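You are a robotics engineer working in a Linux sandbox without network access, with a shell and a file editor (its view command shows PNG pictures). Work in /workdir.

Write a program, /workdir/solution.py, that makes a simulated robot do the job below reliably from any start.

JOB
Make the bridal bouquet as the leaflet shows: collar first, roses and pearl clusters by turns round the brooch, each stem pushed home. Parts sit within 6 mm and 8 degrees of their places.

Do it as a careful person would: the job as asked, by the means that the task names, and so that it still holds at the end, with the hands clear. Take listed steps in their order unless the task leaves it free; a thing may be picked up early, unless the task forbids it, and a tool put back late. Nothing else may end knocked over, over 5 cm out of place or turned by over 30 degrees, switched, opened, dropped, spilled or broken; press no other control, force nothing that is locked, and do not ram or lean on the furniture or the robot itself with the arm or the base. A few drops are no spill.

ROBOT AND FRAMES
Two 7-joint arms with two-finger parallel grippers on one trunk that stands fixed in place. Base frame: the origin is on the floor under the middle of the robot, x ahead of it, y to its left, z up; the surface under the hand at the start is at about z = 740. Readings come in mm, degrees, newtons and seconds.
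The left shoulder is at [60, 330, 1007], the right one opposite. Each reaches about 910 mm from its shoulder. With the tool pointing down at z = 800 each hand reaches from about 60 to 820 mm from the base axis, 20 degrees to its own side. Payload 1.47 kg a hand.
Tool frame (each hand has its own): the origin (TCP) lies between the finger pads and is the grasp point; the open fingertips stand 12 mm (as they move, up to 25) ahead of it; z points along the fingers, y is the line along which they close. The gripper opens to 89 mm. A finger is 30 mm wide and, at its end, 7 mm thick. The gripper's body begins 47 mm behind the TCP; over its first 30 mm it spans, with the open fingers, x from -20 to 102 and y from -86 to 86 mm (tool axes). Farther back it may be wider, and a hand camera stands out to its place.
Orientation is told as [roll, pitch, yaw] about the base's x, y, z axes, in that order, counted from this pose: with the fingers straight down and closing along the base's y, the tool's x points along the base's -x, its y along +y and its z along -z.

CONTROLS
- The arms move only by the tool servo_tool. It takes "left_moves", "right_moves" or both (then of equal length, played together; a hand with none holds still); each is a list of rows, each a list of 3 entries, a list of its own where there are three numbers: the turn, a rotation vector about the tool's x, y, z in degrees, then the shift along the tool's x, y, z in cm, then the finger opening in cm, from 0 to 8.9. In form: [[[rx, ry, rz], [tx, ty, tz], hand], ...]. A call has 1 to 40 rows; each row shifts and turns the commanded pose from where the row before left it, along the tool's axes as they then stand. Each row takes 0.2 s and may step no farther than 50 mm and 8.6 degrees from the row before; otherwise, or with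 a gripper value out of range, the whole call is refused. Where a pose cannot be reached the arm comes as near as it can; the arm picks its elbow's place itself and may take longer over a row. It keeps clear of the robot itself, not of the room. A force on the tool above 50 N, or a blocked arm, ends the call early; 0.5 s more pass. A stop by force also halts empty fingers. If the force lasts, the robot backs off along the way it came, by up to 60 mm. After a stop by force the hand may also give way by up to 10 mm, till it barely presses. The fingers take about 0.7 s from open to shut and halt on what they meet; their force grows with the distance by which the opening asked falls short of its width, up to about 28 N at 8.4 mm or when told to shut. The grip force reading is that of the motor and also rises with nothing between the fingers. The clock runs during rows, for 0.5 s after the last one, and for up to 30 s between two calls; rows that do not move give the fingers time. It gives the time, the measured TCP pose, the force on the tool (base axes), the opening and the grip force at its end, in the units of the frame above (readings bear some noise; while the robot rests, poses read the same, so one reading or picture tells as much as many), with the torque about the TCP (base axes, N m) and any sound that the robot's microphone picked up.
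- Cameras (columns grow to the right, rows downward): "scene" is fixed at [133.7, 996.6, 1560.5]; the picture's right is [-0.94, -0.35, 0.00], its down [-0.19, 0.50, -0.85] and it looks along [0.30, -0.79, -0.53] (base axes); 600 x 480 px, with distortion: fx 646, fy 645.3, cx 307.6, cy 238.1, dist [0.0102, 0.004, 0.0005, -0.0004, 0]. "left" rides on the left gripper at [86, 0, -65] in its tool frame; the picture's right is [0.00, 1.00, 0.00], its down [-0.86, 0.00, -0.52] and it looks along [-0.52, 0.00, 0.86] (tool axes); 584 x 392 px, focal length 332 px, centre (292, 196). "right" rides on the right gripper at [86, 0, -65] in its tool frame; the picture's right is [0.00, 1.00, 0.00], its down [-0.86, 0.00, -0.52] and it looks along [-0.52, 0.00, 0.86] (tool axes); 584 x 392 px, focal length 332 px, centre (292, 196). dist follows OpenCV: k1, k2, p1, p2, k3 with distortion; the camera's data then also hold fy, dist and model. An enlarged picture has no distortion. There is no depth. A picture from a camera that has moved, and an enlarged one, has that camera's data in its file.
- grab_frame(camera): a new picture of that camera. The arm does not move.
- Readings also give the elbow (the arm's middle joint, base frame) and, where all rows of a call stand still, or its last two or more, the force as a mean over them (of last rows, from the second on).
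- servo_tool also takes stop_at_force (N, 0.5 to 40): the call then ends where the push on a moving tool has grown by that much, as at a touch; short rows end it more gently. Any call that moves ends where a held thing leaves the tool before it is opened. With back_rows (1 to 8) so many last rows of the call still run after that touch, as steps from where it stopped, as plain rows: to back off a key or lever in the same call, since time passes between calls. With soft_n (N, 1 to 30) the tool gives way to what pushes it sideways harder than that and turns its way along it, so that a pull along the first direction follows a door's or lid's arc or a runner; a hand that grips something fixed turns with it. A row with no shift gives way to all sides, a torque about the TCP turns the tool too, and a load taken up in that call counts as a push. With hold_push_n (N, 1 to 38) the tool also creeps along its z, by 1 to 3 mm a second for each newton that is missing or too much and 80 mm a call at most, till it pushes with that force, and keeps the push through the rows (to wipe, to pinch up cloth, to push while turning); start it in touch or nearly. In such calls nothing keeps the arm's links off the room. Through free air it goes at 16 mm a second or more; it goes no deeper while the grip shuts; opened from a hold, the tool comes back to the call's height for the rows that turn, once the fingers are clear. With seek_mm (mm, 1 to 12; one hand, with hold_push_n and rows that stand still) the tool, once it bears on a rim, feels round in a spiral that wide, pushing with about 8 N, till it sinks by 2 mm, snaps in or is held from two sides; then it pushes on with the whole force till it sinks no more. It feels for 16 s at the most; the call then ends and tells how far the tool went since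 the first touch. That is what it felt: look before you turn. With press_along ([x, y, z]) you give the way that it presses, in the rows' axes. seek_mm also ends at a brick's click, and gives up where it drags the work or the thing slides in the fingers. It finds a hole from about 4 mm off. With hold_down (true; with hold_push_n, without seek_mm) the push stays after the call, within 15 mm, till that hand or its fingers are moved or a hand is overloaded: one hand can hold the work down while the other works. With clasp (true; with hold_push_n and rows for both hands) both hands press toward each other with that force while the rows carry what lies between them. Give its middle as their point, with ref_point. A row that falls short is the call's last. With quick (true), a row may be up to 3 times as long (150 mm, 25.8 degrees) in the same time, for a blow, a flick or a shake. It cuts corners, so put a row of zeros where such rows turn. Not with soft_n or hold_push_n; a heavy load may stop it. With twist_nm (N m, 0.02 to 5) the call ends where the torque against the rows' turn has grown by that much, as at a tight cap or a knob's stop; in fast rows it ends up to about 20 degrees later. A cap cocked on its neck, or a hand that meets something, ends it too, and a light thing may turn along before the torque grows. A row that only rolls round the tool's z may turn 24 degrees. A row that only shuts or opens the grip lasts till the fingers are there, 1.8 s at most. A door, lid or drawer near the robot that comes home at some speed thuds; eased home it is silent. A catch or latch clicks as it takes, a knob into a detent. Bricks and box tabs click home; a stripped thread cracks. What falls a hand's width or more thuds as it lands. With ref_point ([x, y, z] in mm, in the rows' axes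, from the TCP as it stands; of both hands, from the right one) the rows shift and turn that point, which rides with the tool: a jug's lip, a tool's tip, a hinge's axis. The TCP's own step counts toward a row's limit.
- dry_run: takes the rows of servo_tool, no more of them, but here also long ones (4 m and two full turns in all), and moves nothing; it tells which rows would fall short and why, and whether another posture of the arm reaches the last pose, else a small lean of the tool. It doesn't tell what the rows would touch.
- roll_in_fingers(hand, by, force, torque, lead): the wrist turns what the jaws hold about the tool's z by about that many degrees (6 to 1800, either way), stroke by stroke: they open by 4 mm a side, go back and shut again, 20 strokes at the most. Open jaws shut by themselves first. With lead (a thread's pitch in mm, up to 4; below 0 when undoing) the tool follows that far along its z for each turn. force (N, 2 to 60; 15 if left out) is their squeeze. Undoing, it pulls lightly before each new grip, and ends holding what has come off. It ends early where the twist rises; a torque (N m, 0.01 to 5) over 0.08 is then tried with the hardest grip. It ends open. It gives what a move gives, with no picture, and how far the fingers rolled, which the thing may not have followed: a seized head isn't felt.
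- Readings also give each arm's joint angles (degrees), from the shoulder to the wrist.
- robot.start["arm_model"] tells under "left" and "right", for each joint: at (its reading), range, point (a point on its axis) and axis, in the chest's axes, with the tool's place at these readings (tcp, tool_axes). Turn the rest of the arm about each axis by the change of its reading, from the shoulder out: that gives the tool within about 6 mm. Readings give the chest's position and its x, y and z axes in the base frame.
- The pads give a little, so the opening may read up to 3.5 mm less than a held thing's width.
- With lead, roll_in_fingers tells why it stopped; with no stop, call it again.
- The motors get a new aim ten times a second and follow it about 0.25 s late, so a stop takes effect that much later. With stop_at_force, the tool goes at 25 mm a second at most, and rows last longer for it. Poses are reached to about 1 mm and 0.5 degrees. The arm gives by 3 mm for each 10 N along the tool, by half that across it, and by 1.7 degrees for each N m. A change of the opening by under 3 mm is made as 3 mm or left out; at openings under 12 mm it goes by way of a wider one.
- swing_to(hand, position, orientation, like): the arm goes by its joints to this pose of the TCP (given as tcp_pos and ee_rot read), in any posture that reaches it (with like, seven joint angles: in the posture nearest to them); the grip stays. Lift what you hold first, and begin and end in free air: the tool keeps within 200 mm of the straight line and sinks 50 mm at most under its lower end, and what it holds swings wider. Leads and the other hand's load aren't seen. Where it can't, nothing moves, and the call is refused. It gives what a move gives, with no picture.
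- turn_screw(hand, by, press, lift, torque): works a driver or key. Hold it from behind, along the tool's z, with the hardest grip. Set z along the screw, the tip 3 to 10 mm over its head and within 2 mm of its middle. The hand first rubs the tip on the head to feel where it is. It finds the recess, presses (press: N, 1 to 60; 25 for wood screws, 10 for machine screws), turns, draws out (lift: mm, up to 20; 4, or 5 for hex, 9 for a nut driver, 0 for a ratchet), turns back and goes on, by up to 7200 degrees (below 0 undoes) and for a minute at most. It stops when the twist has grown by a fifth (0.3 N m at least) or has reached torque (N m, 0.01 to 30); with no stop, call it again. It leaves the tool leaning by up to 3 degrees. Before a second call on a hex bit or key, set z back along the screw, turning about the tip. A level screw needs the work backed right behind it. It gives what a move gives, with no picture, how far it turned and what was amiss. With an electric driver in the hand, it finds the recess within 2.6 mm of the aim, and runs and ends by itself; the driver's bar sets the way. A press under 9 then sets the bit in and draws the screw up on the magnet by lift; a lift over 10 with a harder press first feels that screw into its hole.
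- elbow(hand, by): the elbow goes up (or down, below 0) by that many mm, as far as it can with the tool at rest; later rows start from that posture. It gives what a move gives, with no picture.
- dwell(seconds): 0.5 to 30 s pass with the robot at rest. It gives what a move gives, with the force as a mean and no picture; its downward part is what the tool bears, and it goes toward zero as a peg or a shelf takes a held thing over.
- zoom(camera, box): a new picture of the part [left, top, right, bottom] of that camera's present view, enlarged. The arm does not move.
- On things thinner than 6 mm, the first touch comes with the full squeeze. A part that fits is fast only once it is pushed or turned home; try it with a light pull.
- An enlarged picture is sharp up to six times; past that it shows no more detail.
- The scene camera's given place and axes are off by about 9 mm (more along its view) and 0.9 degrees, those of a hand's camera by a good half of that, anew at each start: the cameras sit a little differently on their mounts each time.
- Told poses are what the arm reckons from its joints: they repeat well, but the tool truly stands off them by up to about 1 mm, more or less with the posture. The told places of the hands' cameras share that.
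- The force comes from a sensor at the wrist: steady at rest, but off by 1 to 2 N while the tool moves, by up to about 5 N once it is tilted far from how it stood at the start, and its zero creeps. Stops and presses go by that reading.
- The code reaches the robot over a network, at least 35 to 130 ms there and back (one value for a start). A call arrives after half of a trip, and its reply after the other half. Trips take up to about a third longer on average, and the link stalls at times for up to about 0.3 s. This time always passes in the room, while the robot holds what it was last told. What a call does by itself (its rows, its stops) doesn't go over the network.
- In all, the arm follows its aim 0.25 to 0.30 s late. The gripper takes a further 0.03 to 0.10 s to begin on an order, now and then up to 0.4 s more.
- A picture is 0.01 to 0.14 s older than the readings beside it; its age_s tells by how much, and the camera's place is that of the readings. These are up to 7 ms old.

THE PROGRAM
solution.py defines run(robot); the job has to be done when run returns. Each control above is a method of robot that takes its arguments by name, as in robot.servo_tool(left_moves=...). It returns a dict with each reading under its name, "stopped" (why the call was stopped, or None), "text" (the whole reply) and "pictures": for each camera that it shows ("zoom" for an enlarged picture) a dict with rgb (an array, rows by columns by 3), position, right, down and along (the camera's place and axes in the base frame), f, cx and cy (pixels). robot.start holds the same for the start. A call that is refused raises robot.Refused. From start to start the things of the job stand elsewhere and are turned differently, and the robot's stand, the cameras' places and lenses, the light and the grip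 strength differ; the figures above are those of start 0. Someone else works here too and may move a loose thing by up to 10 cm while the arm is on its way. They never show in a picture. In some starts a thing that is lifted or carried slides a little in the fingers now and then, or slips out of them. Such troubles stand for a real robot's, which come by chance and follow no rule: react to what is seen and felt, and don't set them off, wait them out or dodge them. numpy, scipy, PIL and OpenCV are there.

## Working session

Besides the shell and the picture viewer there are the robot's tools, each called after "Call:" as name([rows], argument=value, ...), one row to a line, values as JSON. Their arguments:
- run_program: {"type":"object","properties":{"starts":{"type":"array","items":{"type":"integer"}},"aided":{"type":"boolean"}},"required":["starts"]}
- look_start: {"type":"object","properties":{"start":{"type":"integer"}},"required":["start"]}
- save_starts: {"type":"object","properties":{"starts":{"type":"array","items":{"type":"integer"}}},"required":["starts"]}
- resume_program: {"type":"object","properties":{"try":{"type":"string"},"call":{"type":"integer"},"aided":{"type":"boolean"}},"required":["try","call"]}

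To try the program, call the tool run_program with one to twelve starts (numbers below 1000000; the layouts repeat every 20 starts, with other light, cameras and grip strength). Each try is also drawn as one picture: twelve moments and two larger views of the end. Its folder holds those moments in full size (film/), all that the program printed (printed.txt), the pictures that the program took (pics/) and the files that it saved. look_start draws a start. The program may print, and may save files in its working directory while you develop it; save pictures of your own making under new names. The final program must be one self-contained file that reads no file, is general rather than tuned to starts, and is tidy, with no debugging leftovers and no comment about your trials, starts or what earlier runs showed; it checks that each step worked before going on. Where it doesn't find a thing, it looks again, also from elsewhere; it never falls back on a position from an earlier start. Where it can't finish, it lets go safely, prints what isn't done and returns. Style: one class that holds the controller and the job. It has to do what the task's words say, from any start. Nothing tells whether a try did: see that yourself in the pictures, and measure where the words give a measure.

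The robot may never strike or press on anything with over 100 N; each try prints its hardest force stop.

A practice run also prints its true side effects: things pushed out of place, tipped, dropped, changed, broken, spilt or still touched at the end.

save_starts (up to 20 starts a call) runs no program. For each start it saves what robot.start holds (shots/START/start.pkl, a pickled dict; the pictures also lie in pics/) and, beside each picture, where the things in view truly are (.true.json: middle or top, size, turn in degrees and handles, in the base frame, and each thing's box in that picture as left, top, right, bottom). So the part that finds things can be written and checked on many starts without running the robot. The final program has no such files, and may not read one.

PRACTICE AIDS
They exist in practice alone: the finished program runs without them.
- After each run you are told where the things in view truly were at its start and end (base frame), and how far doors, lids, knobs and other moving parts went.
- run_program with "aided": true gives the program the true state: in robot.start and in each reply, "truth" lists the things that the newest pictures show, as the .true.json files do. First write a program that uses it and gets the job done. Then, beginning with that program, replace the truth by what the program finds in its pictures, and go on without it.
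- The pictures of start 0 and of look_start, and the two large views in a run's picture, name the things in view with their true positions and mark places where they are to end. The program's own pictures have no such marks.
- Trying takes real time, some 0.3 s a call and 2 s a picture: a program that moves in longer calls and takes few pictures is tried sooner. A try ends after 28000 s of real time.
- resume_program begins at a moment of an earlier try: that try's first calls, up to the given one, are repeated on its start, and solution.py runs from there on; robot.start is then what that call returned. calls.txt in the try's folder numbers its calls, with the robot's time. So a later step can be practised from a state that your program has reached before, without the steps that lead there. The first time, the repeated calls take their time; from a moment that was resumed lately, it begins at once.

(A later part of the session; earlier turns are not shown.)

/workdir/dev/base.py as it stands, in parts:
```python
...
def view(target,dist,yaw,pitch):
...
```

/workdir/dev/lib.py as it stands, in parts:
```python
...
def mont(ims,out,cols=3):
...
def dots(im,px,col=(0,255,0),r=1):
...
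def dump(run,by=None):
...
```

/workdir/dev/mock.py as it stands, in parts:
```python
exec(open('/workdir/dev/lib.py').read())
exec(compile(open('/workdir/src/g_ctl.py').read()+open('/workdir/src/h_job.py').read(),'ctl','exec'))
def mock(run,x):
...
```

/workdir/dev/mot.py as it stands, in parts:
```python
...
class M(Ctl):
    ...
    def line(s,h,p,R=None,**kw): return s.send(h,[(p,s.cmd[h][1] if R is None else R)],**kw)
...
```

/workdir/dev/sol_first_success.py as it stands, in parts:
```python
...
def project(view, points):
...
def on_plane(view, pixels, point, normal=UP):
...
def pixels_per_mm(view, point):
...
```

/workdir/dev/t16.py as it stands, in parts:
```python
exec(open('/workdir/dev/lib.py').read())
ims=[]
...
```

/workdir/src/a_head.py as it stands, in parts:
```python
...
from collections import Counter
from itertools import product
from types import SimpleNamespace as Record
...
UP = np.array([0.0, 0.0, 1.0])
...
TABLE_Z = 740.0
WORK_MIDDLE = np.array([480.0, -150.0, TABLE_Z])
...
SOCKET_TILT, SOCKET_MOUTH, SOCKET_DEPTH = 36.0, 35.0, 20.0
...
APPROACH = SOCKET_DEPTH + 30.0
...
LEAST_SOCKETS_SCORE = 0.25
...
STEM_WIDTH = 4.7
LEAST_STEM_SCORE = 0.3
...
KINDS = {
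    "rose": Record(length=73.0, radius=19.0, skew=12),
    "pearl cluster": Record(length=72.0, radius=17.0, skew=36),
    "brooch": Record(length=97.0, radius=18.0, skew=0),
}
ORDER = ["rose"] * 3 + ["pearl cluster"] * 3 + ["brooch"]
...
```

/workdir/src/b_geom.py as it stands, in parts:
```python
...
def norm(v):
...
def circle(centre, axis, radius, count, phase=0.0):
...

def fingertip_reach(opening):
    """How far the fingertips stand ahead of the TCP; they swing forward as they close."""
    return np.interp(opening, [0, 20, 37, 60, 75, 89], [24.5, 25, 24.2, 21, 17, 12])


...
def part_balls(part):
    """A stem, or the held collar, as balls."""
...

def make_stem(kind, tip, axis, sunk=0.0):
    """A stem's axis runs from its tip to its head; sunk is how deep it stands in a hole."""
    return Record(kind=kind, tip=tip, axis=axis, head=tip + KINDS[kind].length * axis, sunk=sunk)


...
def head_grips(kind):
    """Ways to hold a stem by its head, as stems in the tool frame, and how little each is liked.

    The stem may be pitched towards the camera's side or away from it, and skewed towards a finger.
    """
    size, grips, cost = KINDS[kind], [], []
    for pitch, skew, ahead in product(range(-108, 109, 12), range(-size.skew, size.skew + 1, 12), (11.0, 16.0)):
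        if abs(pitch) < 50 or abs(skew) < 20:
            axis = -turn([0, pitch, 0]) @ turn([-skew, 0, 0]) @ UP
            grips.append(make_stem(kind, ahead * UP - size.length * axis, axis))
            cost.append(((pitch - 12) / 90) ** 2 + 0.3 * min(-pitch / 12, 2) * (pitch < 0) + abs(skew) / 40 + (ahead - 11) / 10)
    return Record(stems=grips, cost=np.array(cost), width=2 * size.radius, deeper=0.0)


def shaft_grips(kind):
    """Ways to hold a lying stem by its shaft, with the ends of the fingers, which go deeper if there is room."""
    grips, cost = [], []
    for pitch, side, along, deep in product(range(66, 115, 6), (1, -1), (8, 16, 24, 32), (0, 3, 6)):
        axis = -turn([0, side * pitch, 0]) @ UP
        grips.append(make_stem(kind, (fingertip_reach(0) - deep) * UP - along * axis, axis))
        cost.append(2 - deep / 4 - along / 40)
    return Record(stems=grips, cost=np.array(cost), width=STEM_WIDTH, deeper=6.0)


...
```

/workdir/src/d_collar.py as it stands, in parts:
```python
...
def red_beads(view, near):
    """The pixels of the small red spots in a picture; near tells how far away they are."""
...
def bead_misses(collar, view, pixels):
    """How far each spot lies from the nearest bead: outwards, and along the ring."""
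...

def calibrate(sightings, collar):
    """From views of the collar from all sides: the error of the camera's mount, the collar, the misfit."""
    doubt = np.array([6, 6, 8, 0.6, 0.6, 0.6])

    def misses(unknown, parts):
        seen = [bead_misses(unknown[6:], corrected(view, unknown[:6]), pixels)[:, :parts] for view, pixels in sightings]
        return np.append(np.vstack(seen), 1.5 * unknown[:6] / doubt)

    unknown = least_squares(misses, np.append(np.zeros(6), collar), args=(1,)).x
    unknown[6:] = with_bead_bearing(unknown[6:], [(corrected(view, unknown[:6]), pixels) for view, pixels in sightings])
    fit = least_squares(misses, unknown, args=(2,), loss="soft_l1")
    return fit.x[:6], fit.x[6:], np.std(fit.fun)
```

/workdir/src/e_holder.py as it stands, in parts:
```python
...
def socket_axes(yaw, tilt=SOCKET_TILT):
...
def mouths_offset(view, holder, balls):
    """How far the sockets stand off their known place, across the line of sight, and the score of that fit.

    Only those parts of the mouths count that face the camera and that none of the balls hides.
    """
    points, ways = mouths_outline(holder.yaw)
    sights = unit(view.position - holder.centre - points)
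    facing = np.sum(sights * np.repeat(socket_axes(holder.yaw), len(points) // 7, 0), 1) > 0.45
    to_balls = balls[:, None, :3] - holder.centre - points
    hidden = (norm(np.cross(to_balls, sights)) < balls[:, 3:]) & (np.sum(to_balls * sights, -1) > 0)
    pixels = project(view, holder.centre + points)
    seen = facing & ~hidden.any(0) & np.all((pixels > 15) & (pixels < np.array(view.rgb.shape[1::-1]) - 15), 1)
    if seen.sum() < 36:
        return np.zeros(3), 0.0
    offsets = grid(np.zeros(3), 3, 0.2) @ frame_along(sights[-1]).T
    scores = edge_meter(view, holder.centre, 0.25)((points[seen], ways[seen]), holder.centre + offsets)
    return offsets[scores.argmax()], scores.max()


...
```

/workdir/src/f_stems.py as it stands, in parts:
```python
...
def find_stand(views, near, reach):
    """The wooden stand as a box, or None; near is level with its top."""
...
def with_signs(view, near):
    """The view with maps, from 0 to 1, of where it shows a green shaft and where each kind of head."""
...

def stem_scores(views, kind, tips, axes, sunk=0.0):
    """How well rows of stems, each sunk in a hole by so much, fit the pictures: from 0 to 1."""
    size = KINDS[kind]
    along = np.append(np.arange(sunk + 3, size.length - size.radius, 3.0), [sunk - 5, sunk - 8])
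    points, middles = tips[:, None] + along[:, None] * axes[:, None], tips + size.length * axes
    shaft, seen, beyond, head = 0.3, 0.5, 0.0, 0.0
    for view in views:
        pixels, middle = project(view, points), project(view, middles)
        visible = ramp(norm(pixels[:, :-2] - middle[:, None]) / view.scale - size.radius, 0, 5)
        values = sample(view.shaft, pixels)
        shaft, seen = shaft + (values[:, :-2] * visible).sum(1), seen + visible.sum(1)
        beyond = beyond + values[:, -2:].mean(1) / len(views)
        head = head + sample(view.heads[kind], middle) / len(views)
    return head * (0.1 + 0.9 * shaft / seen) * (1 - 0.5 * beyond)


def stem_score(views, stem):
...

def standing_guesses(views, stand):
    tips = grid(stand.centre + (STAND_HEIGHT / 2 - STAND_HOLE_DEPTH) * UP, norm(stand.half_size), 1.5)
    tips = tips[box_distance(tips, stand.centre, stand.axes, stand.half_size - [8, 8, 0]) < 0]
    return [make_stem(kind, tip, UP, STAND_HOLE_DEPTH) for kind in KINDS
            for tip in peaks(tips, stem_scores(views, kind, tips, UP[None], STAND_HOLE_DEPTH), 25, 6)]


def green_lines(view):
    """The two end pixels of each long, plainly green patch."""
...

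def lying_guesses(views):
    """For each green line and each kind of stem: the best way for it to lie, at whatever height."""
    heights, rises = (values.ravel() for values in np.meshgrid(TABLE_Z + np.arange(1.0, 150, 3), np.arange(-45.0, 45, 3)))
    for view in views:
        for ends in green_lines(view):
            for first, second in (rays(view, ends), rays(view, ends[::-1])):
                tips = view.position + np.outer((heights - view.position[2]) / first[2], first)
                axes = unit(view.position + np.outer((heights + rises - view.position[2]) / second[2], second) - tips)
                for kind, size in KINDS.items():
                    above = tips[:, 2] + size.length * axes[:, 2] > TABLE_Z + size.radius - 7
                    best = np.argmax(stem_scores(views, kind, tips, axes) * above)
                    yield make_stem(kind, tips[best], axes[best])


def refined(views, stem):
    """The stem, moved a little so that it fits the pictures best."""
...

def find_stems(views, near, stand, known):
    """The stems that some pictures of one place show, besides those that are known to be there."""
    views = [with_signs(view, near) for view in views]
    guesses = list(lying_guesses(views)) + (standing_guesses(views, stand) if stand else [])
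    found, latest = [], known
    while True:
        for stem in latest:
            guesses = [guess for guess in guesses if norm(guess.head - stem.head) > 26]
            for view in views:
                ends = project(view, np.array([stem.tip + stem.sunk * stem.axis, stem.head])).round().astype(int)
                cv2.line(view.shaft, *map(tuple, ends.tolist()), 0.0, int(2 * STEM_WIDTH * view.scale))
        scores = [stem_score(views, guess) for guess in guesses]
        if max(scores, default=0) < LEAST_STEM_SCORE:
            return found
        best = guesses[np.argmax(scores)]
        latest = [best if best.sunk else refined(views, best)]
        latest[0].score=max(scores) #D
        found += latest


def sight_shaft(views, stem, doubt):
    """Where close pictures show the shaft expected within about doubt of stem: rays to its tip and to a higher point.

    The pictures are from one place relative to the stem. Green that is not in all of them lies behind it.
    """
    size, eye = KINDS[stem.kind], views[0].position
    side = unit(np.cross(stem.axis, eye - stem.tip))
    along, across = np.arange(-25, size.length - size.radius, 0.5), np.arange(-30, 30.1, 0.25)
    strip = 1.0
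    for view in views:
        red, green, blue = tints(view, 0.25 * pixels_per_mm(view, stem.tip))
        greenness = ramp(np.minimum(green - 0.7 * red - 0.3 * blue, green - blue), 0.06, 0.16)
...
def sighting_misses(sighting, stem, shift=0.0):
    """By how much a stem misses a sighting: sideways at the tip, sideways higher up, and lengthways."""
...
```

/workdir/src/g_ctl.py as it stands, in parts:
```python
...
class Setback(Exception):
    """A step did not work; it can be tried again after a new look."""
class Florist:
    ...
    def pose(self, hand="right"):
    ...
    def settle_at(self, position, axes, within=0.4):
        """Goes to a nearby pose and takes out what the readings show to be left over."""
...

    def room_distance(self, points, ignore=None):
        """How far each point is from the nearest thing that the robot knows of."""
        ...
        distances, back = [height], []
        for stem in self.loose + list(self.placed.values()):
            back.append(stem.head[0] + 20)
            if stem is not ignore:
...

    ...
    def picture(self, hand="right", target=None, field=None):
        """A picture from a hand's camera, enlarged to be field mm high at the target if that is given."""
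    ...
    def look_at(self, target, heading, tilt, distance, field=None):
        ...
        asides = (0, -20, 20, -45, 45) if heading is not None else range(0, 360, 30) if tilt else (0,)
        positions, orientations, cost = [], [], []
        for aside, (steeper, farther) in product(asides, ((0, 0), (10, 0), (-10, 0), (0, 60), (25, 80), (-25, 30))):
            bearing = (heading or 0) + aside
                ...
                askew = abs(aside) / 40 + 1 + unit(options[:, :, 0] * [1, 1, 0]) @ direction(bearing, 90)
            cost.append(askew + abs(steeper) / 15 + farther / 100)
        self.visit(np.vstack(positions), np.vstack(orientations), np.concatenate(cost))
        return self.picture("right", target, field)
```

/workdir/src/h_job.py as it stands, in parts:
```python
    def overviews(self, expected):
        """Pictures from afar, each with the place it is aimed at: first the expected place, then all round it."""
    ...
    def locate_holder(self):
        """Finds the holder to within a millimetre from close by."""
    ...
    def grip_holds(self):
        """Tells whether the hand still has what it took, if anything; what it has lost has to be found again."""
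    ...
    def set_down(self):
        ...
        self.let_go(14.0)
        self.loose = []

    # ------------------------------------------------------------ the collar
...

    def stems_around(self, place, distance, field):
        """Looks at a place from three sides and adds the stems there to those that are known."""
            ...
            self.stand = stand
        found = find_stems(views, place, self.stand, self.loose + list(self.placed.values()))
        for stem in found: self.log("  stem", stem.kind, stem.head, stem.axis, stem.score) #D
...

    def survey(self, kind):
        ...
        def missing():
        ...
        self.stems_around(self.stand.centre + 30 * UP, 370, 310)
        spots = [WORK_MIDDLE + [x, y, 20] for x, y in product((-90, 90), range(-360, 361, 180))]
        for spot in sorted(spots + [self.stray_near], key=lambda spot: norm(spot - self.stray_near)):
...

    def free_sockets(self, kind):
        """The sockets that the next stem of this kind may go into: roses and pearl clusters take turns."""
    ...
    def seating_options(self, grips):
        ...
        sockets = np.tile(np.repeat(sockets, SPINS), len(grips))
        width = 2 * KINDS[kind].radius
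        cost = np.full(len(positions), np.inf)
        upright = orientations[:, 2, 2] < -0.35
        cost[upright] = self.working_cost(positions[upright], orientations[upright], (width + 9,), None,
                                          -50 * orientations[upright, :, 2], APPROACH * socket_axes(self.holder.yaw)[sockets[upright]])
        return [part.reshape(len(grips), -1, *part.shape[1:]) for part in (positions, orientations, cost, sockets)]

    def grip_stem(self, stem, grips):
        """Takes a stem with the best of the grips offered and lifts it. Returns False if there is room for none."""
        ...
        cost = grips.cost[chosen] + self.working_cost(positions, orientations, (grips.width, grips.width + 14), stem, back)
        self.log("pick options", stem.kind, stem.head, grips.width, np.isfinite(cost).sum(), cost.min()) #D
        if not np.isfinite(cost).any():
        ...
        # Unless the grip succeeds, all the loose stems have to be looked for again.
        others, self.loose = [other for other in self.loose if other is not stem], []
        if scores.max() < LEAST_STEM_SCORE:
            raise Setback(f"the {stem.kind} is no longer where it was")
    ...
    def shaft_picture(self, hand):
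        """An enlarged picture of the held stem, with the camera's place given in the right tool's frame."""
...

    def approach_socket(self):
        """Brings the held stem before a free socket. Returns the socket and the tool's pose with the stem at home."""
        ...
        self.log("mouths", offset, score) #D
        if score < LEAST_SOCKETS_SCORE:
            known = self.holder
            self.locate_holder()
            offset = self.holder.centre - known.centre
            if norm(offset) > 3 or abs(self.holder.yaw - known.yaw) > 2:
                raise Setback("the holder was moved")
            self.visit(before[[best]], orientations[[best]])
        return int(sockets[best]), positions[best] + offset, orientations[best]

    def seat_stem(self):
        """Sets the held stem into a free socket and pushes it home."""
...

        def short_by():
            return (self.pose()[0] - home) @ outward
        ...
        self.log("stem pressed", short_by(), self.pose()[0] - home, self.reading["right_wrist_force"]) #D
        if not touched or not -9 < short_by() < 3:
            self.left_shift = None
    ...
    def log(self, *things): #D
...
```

```bash
cd /workdir && for n in 6 3; do echo == $n; grep -v '  stem' runs/018_start$n/log.txt | grep 'SETB\|held stem\|slide\|socket\| grip \|before grip' | cut -c1-150 | grep -B6 -A2 SETB; done
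```

```text
== 6
142 before grip 0.9 [1.0, -0.5, 0.0]
158 held stem 0 1 1 [13.91, -1.24, 83.19] [-0.25, -0.09, 11.59] [-4.6, -0.97, 4.77] 0.1 0.56
163 socket 4 0.0 [4.0, 24.6, -108.6] [14.3, 2.3, -4.0, 123.6, 29.9, 42.0, -80.6]
166 slide check [-0.37, -0.42, -0.16]
191 grip [0.0, 0.0, 11.0] [0.59, -0.0, 0.81] 0.5 [-0.1, -35.9, 89.8]
191 before grip 0.13 [0.0, 0.0, 0.0]
191 SETBACK rose the rose is no longer where it was
219 grip [0.0, 0.0, 11.0] [0.59, -0.0, 0.81] 0.88 [0.2, -35.7, -15.0]
219 before grip 0.17 [0.0, 0.0, 0.0]
219 SETBACK rose the rose is no longer where it was
255 grip [0.0, 0.0, 11.0] [0.57, -0.21, 0.79] 0.62 [14.5, -35.2, -44.9]
255 before grip 0.95 [0.0, 0.0, 0.0]
--
380 slide check [0.4, 0.04, -0.13]
406 grip [0.0, 0.0, 11.0] [0.59, -0.0, 0.81] 0.22 [-0.3, -36.2, 120.0]
406 before grip 0.58 [1.0, 1.0, 0.0]
424 held stem 0 1 1 [45.25, 0.07, 67.92] [0.76, -0.2, 11.31] [-4.83, -0.96, 4.68] 0.54 0.58
428 socket 1 0.14 [-41.7, -27.5, 4.2] [33.3, 45.0, 18.3, 67.2, -58.6, 90.5, -114.1]
445 slide check [-0.47, 0.09, -5.2]
445 SETBACK pearl cluster the pearl cluster slid in the fingers
451 held stem 0 1 1 [45.24, -0.16, 68.0] [0.66, -0.26, 11.46] [-4.91, -0.96, 4.63] 0.61 0.59
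454 socket 1 0.14 [-41.7, -27.4, 4.1] [33.2, 44.9, 18.6, 67.4, -58.6, 90.7, -113.8]
473 slide check [-0.21, 0.2, -3.49]
473 SETBACK pearl cluster the pearl cluster slid in the fingers
479 held stem 0 1 1 [45.49, -0.07, 68.41] [1.0, -0.2, 11.79] [-5.03, -0.96, 4.6] 0.78 0.59
482 socket 1 0.13 [-41.3, -27.4, 4.0] [42.6, 43.5, 2.2, 68.0, -48.4, 85.0, -117.3]
500 slide check [-0.27, 0.12, -3.49]
500 SETBACK pearl cluster the pearl cluster slid in the fingers
504 held stem 0 1 1 [45.65, -0.13, 68.27] [1.12, -0.17, 11.69] [-5.08, -0.96, 4.57] 0.37 0.59
508 socket 1 0.14 [-41.4, -27.6, 4.2] [40.3, 43.9, 6.3, 67.5, -51.0, 86.3, -116.4]
524 slide check [-0.35, 0.03, -5.2]
524 SETBACK pearl cluster the pearl cluster slid in the fingers
530 held stem 0 1 1 [45.59, -0.23, 67.92] [1.2, -0.39, 11.23] [-5.08, -0.96, 4.56] 0.08 0.59
534 socket 1 0.4 [-45.4, -35.9, -5.9] [44.2, 55.0, 4.1, 51.4, -53.3, 98.8, -107.6]
== 3
268 slide check [-0.55, -0.07, -0.07]
296 grip [0.0, 0.0, 11.0] [0.41, -0.0, 0.91] 0.16 [0.2, -24.3, -104.8]
296 before grip 0.71 [0.0, 0.0, 0.0]
311 held stem 0 1 1 [29.92, 1.48, 76.33] [2.13, 0.59, 9.92] [-1.0, 0.68, -5.84] 0.58 0.58
322 socket 4 0.1 [-40.1, -24.2, 145.6] [-15.6, -2.1, -6.0, 130.9, 47.1, 71.8, -2.1]
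326 slide check [-1.77, -0.19, 2.47]
326 SETBACK pearl cluster the pearl cluster slid in the fingers
339 held stem 0 1 1 [30.15, 1.41, 76.23] [2.45, 0.62, 9.78] [-1.04, 0.68, -5.85] 0.22 0.57
351 socket 4 0.1 [-39.6, -23.9, 145.3] [-14.0, -2.7, -7.3, 131.3, 46.7, 71.3, -1.5]
354 slide check [-1.81, -0.17, 2.81]
354 SETBACK pearl cluster the pearl cluster slid in the fingers
367 held stem 0 1 1 [30.25, 1.16, 76.39] [2.51, 0.41, 9.95] [-1.07, 0.68, -5.88] 0.24 0.57
378 socket 4 0.09 [-39.9, -24.1, 145.3] [-11.9, -2.7, -9.6, 131.4, 46.7, 71.5, -1.7]
```

```bash
cd /workdir && cat > dev/t20.py <<'E'
exec(open('/workdir/dev/lib.py').read())
ims=[]
def show(r,t,by):
    D=[x for x in dump(r) if by in x.by]
    x=min(D,key=lambda x:abs(x.time-t)); im=x.view.rgb.copy()
    if x.held:
        p,a=x.pose; dots(im,project(x.view,p+np.linspace(x.held.tip,x.held.head,12)@a.T),(255,0,0))
    else:
        for s in x.loose: dots(im,project(x.view,np.linspace(s.tip+20*UP,s.head,10)),(255,0,0))
    cv2.putText(im,f'{r} {x.time}',(5,15),0,0.5,(255,255,0),1); ims.append(im)
show('018_start8',359,'seat_stem');show('018_start8',441,'seat_stem');show('018_start8',532,'seat_stem')
show('018_start6',445,'seat_stem');show('018_start3',326,'seat_stem');show('018_start8',228,'seat_stem')
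show('018_start6',191,'grip_stem');show('018_start6',219,'grip_stem');show('018_start8',428,'approach_socket')
mont(ims,'m.png',3)
E
python3 dev/t20.py
```

```text
(no output)
```

View /workdir/pics/m.png

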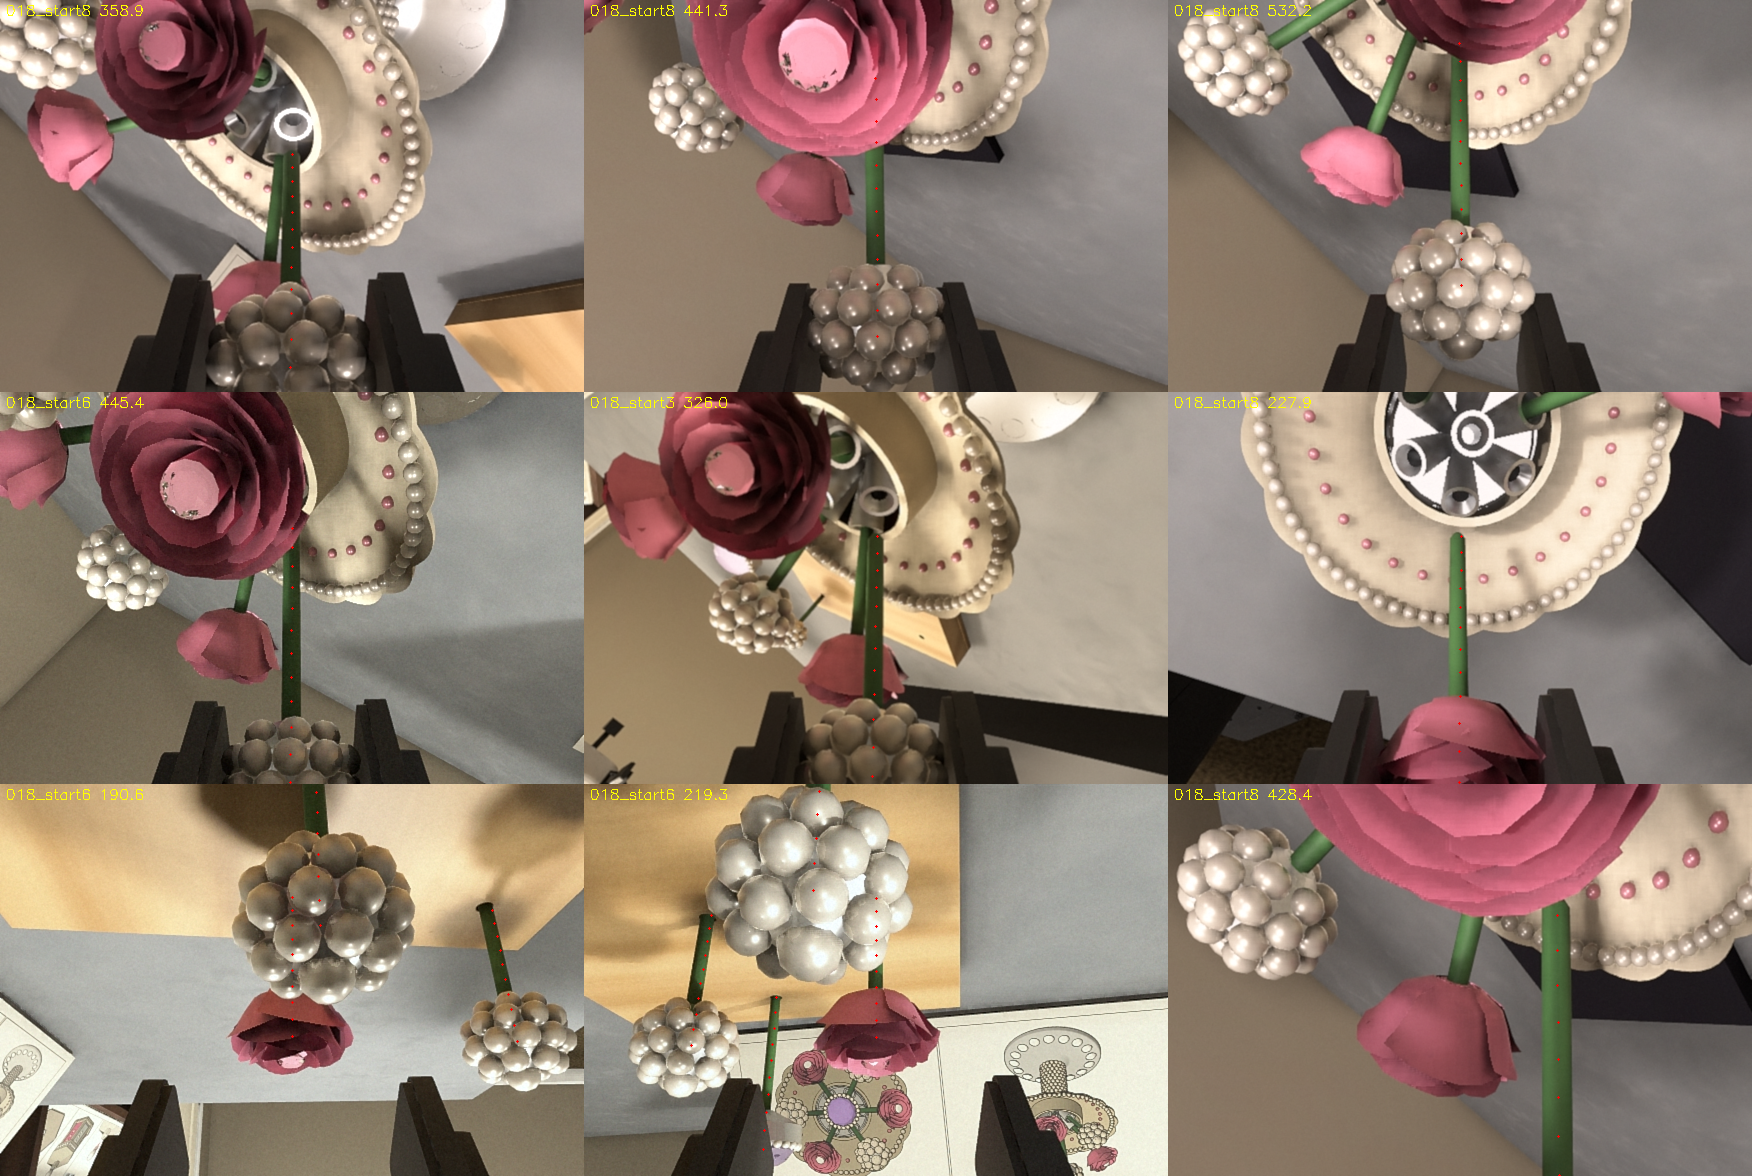

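View /workdir/runs/018_start8/film.png

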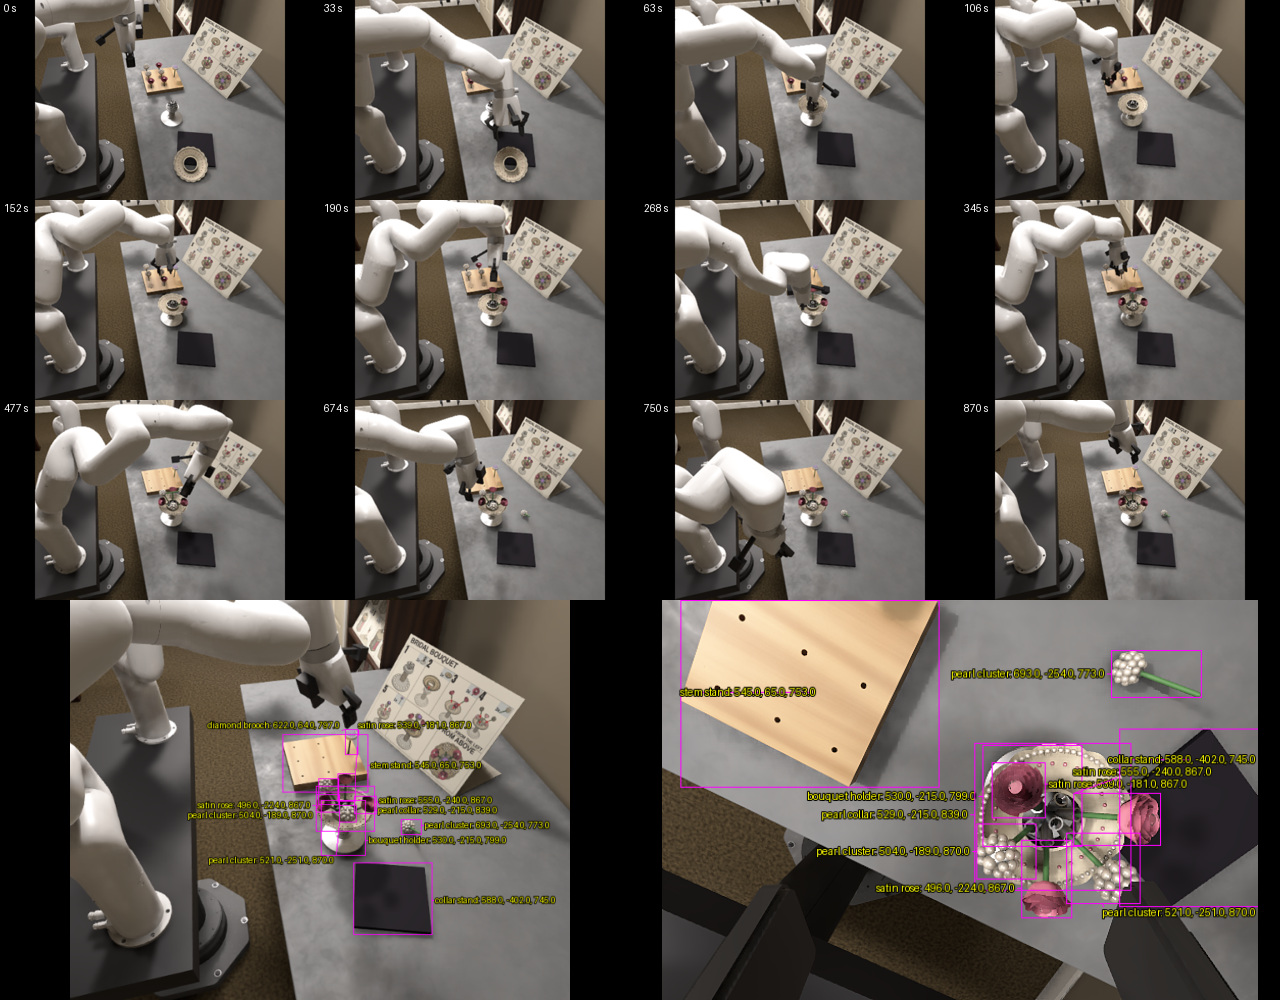

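```bash
cd /workdir && cat > dev/t21.py <<'E'
exec(open('/workdir/dev/lib.py').read())
ims=[]
D=[x for x in dump('018_start8') if x.time>567 and 'stems_around' in x.by]
for x in D[3:12]:
    im=x.view.rgb.copy(); dots(im,project(x.view,np.array([693,-254,757.])),(255,0,0),25)
    cv2.putText(im,f'{x.time}',(5,15),0,0.5,(255,255,0),1); ims.append(im)
mont(ims,'m.png',3)
E
python3 dev/t21.py; awk '$1>567' runs/018_start8/log.txt | cut -c1-150
```

```text
591   stem brooch [621.83, 64.7, 843.0] [0.0, 0.0, 1.0] 0.82
618   stem rose [645.82, -244.15, 807.34] [-0.78, 0.59, 0.21] 0.59
801   stem brooch [692.97, -227.21, 755.72] [0.35, 0.76, -0.55] 0.34
861 SETBACK pearl cluster no pearl cluster is to be seen
```

View /workdir/pics/m.png

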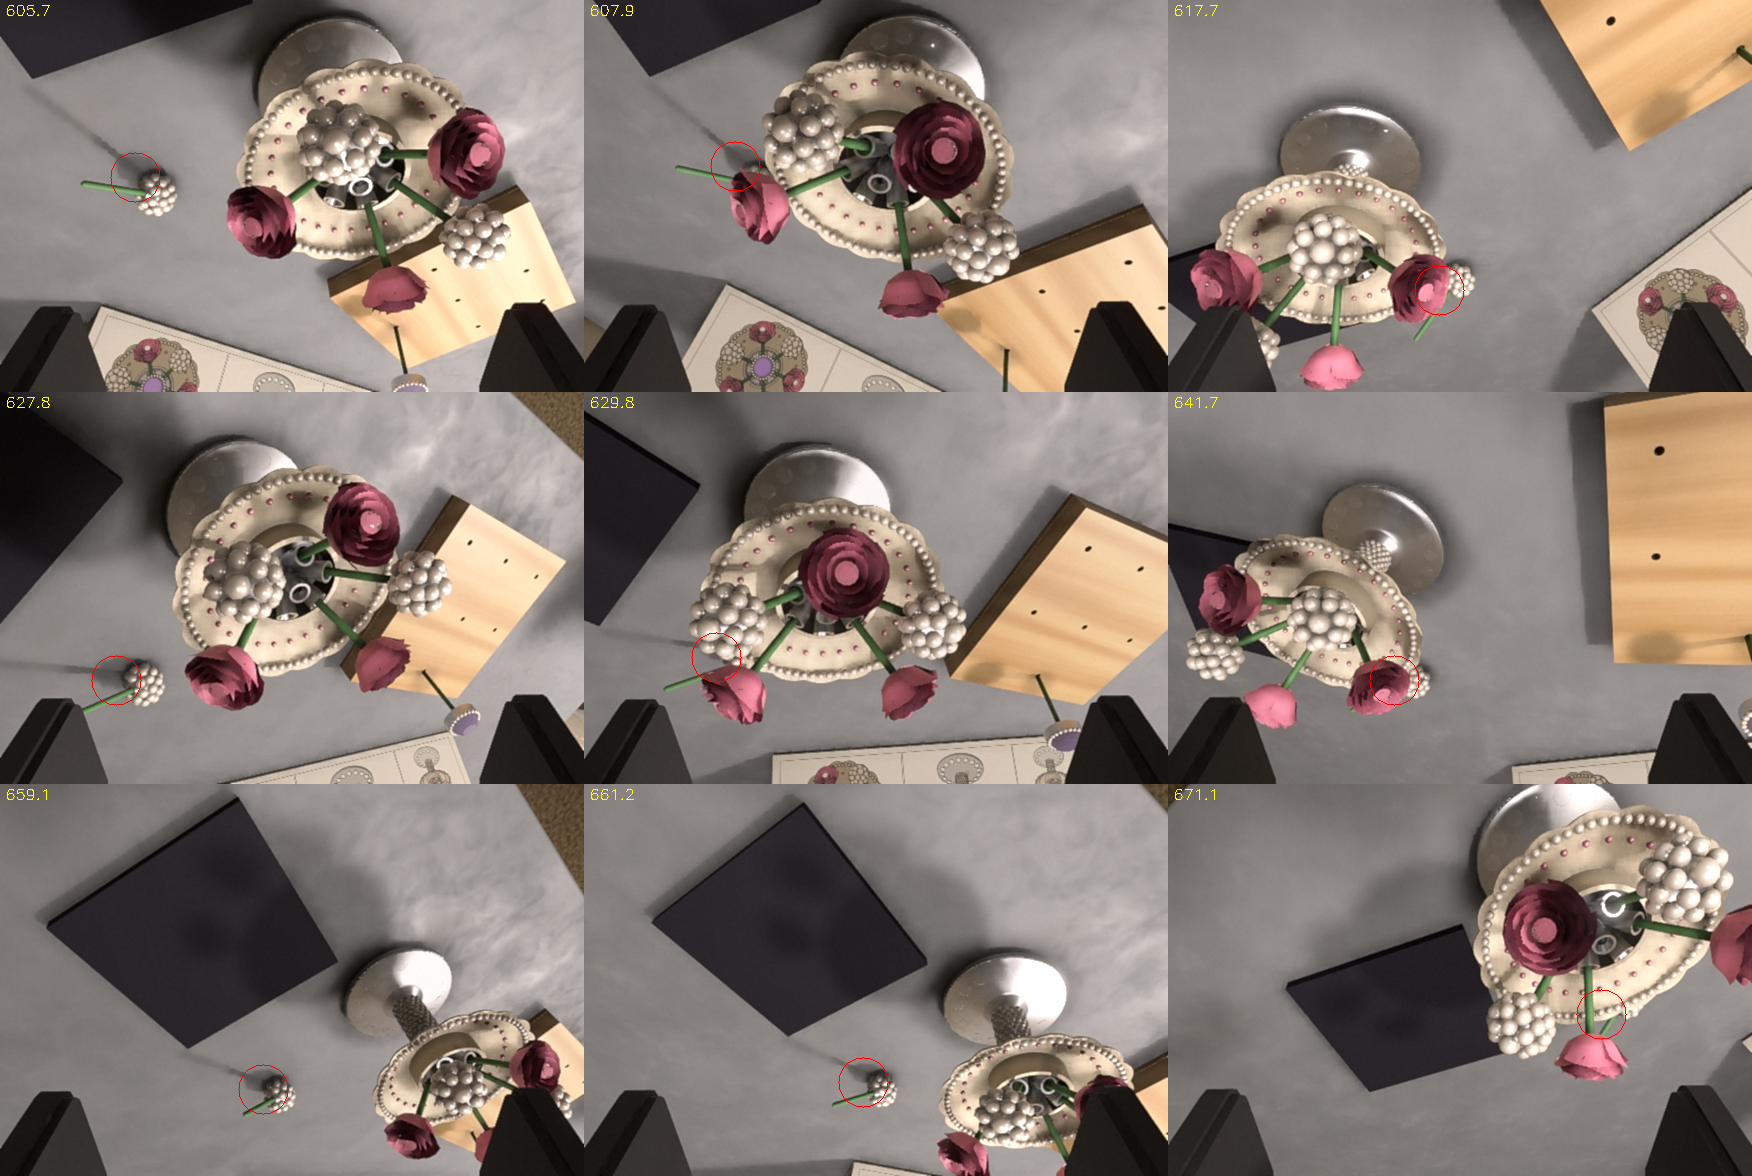

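```bash
cd /workdir && python3 - <<'E'
p='src/b_geom.py'; s=open(p).read()
s=s.replace('''def fingertip_reach(opening):''','''def hidden(eyes, points, balls):
    """For rows of sight lines: whether one of the balls (x, y, z, radius) stands in the way."""
    balls = np.reshape(balls, (-1, 1, 4))
    span, middles = points - eyes, balls[..., :3] - eyes
    share = np.clip(np.sum(middles * span, -1) / np.sum(span * span, -1), 0, 1)
    return np.any(norm(middles - share[..., None] * span) < balls[..., 3], 0)


def fingertip_reach(opening):''')
s=s.replace('''def make_stem(kind, tip''','''def head_balls(stems, margin):
    return [np.append(stem.head, KINDS[stem.kind].radius + margin) for stem in stems]


def make_stem(kind, tip''')
s=s.replace("(11.0, 16.0)):","(5, 11, 16)):")
s=s.replace("+ abs(skew) / 40 + (ahead - 11) / 10)","+ abs(skew) / 40 + (ahead / 20) ** 2)")
s=s.replace("product(range(66, 115, 6), (1, -1), (8, 16, 24, 32), (0, 3, 6))","product(range(66, 139, 6), (1, -1), (8, 16, 24, 32), (0, 3, 6))")
s=s.replace("cost.append(2 - deep / 4 - along / 40)","cost.append(2 - deep / 4 - along / 40 + max(pitch - 102, 0) / 24)")
open(p,'w').write(s)

p='src/e_holder.py'; s=open(p).read()
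s=s.replace('''    to_balls = balls[:, None, :3] - holder.centre - points
    hidden = (norm(np.cross(to_balls, sights)) < balls[:, 3:]) & (np.sum(to_balls * sights, -1) > 0)
    pixels = project(view, holder.centre + points)
    seen = facing & ~hidden.any(0) & np.all((pixels > 15) & (pixels < np.array(view.rgb.shape[1::-1]) - 15), 1)
''','''    pixels = project(view, holder.centre + points)
    inside = np.all((pixels > 15) & (pixels < np.array(view.rgb.shape[1::-1]) - 15), 1)
    seen = facing & inside & ~hidden(view.position, holder.centre + points, balls)
''')
open(p,'w').write(s)

p='src/d_collar.py'; s=open(p).read()
s=s.replace('''def calibrate(sightings''','''def collar_in_place(view, collar):
    """Whether a close picture shows a good part of the ring of beads where it is expected."""
    return np.sum(np.abs(bead_misses(collar, view, red_beads(view, collar[:3]))[:, 0]) < 2.5) >= 7


def calibrate(sightings''')
open(p,'w').write(s)

p='src/f_stems.py'; s=open(p).read()
s=s.replace('''def stem_scores(views''','''def blank_out(view, stem, with_head):
    """Wipes a stem that is accounted for from the maps of a view."""
    foot, head = map(tuple, project(view, np.array([stem.tip + stem.sunk * stem.axis, stem.head])).round().astype(int).tolist())
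    scale = pixels_per_mm(view, stem.head)
    for signs in (view.shaft, view.greenness):
        cv2.line(signs, foot, head, 0.0, int(2 * STEM_WIDTH * scale) + 1)
    if with_head:
        for signs in view.heads.values():
            cv2.circle(signs, head, int((KINDS[stem.kind].radius + 6) * scale), 0.0, -1)


def stem_scores(views''')
s=s.replace('''def standing_guesses(views, stand):''','''def standing_guesses(views, kinds, stand):''').replace("STAND_HOLE_DEPTH) for kind in KINDS\n","STAND_HOLE_DEPTH) for kind in kinds\n")
s=s.replace("def lying_guesses(views):","def lying_guesses(views, kinds):")
s=s.replace("np.arange(-45.0, 45, 3)))","np.arange(-78.0, 45, 3)))")
s=s.replace('''                for kind, size in KINDS.items():
                    above = tips[:, 2] + size.length * axes[:, 2] > TABLE_Z + size.radius - 7
''','''                for kind in kinds:
                    above = tips[:, 2] + KINDS[kind].length * axes[:, 2] > TABLE_Z + 5
''')
a=s.index("def find_stems("); b=s.index("def sight_shaft(")
s=s[:a]+'''def find_stems(views, near, stand, known):
    """The stems that some pictures of one place show, besides those that are known to be there."""
    views = [with_signs(view, near) for view in views]
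    for view, stem in product(views, known):
        blank_out(view, stem, True)
    wanted = Counter(ORDER) - Counter(stem.kind for stem in known)
    guesses = list(lying_guesses(views, wanted)) + standing_guesses(views, wanted, stand)
    found = []
    while True:
        guesses = [guess for guess in guesses
                   if wanted[guess.kind] and all(norm(guess.head - stem.head) > 26 for stem in known + found)]
        scores = [stem_score(views, guess) for guess in guesses]
        if max(scores, default=0) < LEAST_STEM_SCORE:
            return found
        best = guesses[np.argmax(scores)]
        found.append(best if best.sunk else refined(views, best))
        found[-1].score = max(scores) #D
        wanted[best.kind] -= 1
        for view in views:
            blank_out(view, found[-1], False)


def stray_spots(view, near, known):
    """The places, level with near, where a picture shows something green that is none of the known stems."""
    view = with_signs(view, near)
    for stem in known:
        blank_out(view, stem, False)
    return sorted((on_plane(view, ends.mean(0), near) for ends in green_lines(view)), key=lambda spot: norm(spot - near))


'''+s[b:]
open(p,'w').write(s)

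p='src/g_ctl.py'; s=open(p).read()
s=s.replace('''    def room_distance(self, points, ignore=None):''','''    def known_stems(self):
        return self.loose + list(self.placed.values())

    def room_distance(self, points, ignore=None):''')
s=s.replace("for stem in self.loose + list(self.placed.values()):","for stem in self.known_stems():")
s=s.replace('''            cost.append(askew + abs(steeper) / 15 + farther / 100)
''','''            blind = hidden(target - distance * line, target, bouquet)[0]
            cost.append(askew + abs(steeper) / 15 + farther / 100 + 3 * blind)
''')
s=s.replace('''        positions, orientations, cost = [], [], []
        for aside,''','''        bouquet = [np.append(self.holder.centre + 35 * UP, 105)] if self.collar_on else []
        positions, orientations, cost = [], [], []
        for aside,''')
open(p,'w').write(s)

p='src/h_job.py'; s=open(p).read()
s=s.replace("self.loose + list(self.placed.values())","self.known_stems()")
a=s.index("        spots = [WORK_MIDDLE + [x, y, 20]"); b=s.index("    def free_sockets")
s=s[:a]+'''        if missing():
            tried = []
            for view, place in self.overviews(self.stray_near):
                for spot in stray_spots(view, place, self.known_stems()):
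                    self.log("stray spot", spot) #D
                    if missing() and self.room_distance(spot + 30 * UP) > -25 and all(norm(spot - other) > 40 for other in tried):
                        tried.append(spot)
                        with suppress(Setback):
                            self.stems_around(spot, 340, 260)
                if not missing():
                    break
        if not any(stem.kind == kind for stem in self.loose):
            raise Setback(f"no {kind} is to be seen")

'''+s[b:]
s=s.replace('''        return [part.reshape(len(grips), -1''','''        mouths = self.holder.centre + SOCKET_MOUTH * outward
        eyes = positions + APPROACH * outward + orientations @ self.cameras["right"].position
        cost += 0.3 * hidden(eyes, mouths, head_balls(self.placed.values(), 5))
        return [part.reshape(len(grips), -1''')
s=s.replace('''        width = 2 * KINDS[kind].radius
        cost = np.full''','''        outward = socket_axes(self.holder.yaw)[sockets]
        cost = np.full''')
s=s.replace('''(width + 9,), None,
                                          -50 * orientations[upright, :, 2], APPROACH * socket_axes(self.holder.yaw)[sockets[upright]])''','''(2 * KINDS[kind].radius + 9,), None,
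                                          -50 * orientations[upright, :, 2], APPROACH * outward[upright])''')
s=s.replace('''        self.log("pick options"''','''        others = [other for other in self.loose if other is not stem]
        eyes = positions + back + orientations @ self.cameras["right"].position
        cost += 2.0 * hidden(eyes, stem.tip + 35 * stem.axis, head_balls(others, 3))
        self.log("pick options"''')
s=s.replace('''        others, self.loose = [other for other in self.loose if other is not stem], []
''','''        self.loose = []
''')
s=s.replace('''        if score < LEAST_SOCKETS_SCORE:
            known = self.holder
            self.locate_holder()
''','''        if score > LEAST_SOCKETS_SCORE:
            positions[best] += offset
        elif not collar_in_place(self.picture(), self.collar):
            self.log("collar not in place") #D
            known = self.holder
            self.locate_holder()
''')
s=s.replace('''            offset = self.holder.centre - known.centre
            if norm(offset) > 3 or''','''            if norm(self.holder.centre - known.centre) > 2.5 or''')
s=s.replace("return int(sockets[best]), positions[best] + offset, orientations[best]","return int(sockets[best]), positions[best], orientations[best]")
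a=s.index("    def seat_stem(self):"); b=s.index("        def short_by():")
s=s[:a]+'''    def tip_pictures(self):
        """A list with a picture of the held stem, or an empty one if the stems in the bouquet would mislead."""
        position, axes = self.pose()
        eye = position + axes @ self.cameras["right"].position
        ends = position + (self.held.tip + np.outer([-6, 0, 6], self.held.axis)) @ axes.T
        balls = [ball + [0, 0, 0, 4] for stem in self.placed.values() for ball in part_balls(stem)[2:]]
        return [] if hidden(eye, eye + 2 * (ends - eye), balls).any() else [self.shaft_picture("right")]

    def seat_stem(self):
        """Sets the held stem into a free socket and pushes it home."""
        held, gap = self.held, 15.0
        socket, home, axes = self.approach_socket()
        outward = socket_axes(self.holder.yaw)[socket]
        views = self.tip_pictures()
        self.settle_at(home + (SOCKET_DEPTH + gap) * outward, axes)
        views += self.tip_pictures()
        sighting = views and sight_shaft(views, held, 5.0)
        self.log("slide check", len(views), sighting and sighting_misses(sighting, held)) #D
        if not self.grip_holds() or sighting and abs(sighting_misses(sighting, held)[2]) > 2.0:
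            raise Setback(f"the {held.kind} slid in the fingers")

'''+s[b:]
s=s.replace("not -9 < short_by() < 3:","not -9 < short_by() < 5:")
open(p,'w').write(s)
p='src/a_head.py'; s=open(p).read()
s=s.replace("from itertools","from contextlib import suppress\nfrom itertools")
open(p,'w').write(s)
E
./build.sh
cat > dev/t22.py <<'E'
exec(open('/workdir/dev/mock.py').read())
# regression of the stem finder on the stand views of earlier runs
import sys
for r in sorted(glob.glob('/workdir/runs/01[78]_start*')):
    r=r.split('/')[-1]
    D=dump(r,'stems_around')[:3]
    if not D: continue
    t=time.time(); st=find_stand([x.view for x in D],np.append(D[0].stand.centre[:2],766),170)
    f=find_stems([x.view for x in D],st.centre+30*UP,st,[])
    print(r,round(time.time()-t,1),[(s.kind[0],int(s.sunk),round(float(s.score),2)) for s in f])
E
python3 dev/t22.py
```

```text
017_start1 0.5 [('r', 20, 0.93), ('r', 20, 0.88), ('r', 20, 0.86), ('b', 20, 0.83), ('p', 20, 0.73), ('p', 20, 0.66), ('p', 20, 0.59)]
017_start2 0.6 [('r', 20, 0.95), ('r', 20, 0.9), ('b', 20, 0.87), ('r', 20, 0.85), ('p', 20, 0.72), ('p', 20, 0.67), ('p', 20, 0.65)]
017_start20 0.8 [('r', 20, 0.98), ('r', 20, 0.91), ('r', 0, 0.87), ('b', 20, 0.86), ('p', 20, 0.79), ('p', 20, 0.73), ('p', 20, 0.72)]
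017_start3 0.5 [('r', 20, 0.88), ('b', 20, 0.75), ('r', 20, 0.72), ('r', 20, 0.68), ('p', 20, 0.62), ('p', 20, 0.61), ('p', 20, 0.54)]
017_start5 0.6 [('r', 20, 0.95), ('r', 20, 0.93), ('r', 20, 0.92), ('b', 20, 0.84), ('p', 20, 0.76), ('p', 20, 0.72), ('p', 20, 0.68)]
017_start6 0.6 [('r', 20, 0.95), ('r', 20, 0.92), ('r', 20, 0.88), ('b', 20, 0.84), ('p', 20, 0.75), ('p', 20, 0.67), ('p', 20, 0.62)]
017_start8 0.5 [('r', 20, 0.9), ('r', 20, 0.87), ('r', 20, 0.86), ('b', 20, 0.83), ('p', 20, 0.73), ('p', 20, 0.63), ('p', 20, 0.6)]
018_start10 0.5 [('r', 20, 0.92), ('r', 20, 0.91), ('r', 20, 0.78), ('b', 20, 0.77), ('p', 20, 0.66), ('p', 20, 0.62), ('p', 20, 0.49)]
018_start11 0.6 [('r', 20, 0.93), ('b', 20, 0.85), ('r', 20, 0.79), ('r', 20, 0.77), ('p', 20, 0.71), ('p', 20, 0.58), ('p', 20, 0.55)]
018_start13 0.5 [('r', 20, 0.94), ('r', 20, 0.93), ('b', 20, 0.81), ('p', 20, 0.75), ('r', 20, 0.75), ('p', 20, 0.68), ('p', 20, 0.54)]
018_start3 0.6 [('r', 20, 0.91), ('b', 20, 0.77), ('r', 20, 0.73), ('r', 20, 0.65), ('p', 20, 0.62), ('p', 20, 0.61), ('p', 20, 0.55)]
018_start5 0.5 [('r', 20, 0.97), ('r', 20, 0.94), ('r', 20, 0.9), ('b', 20, 0.85), ('p', 20, 0.76), ('p', 20, 0.68), ('p', 20, 0.66)]
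018_start6 0.6 [('r', 20, 0.92), ('r', 20, 0.9), ('r', 20, 0.85), ('b', 20, 0.84), ('p', 20, 0.74), ('p', 20, 0.68), ('p', 20, 0.62)]
018_start8 0.5 [('r', 20, 0.9), ('r', 20, 0.87), ('r', 20, 0.87), ('b', 20, 0.79), ('p', 20, 0.73), ('p', 20, 0.64), ('p', 20, 0.6)]
018_start9 0.6 [('r', 20, 0.95), ('b', 20, 0.84), ('r', 20, 0.77), ('p', 20, 0.76), ('p', 20, 0.75), ('r', 20, 0.73), ('p', 20, 0.64)]
```

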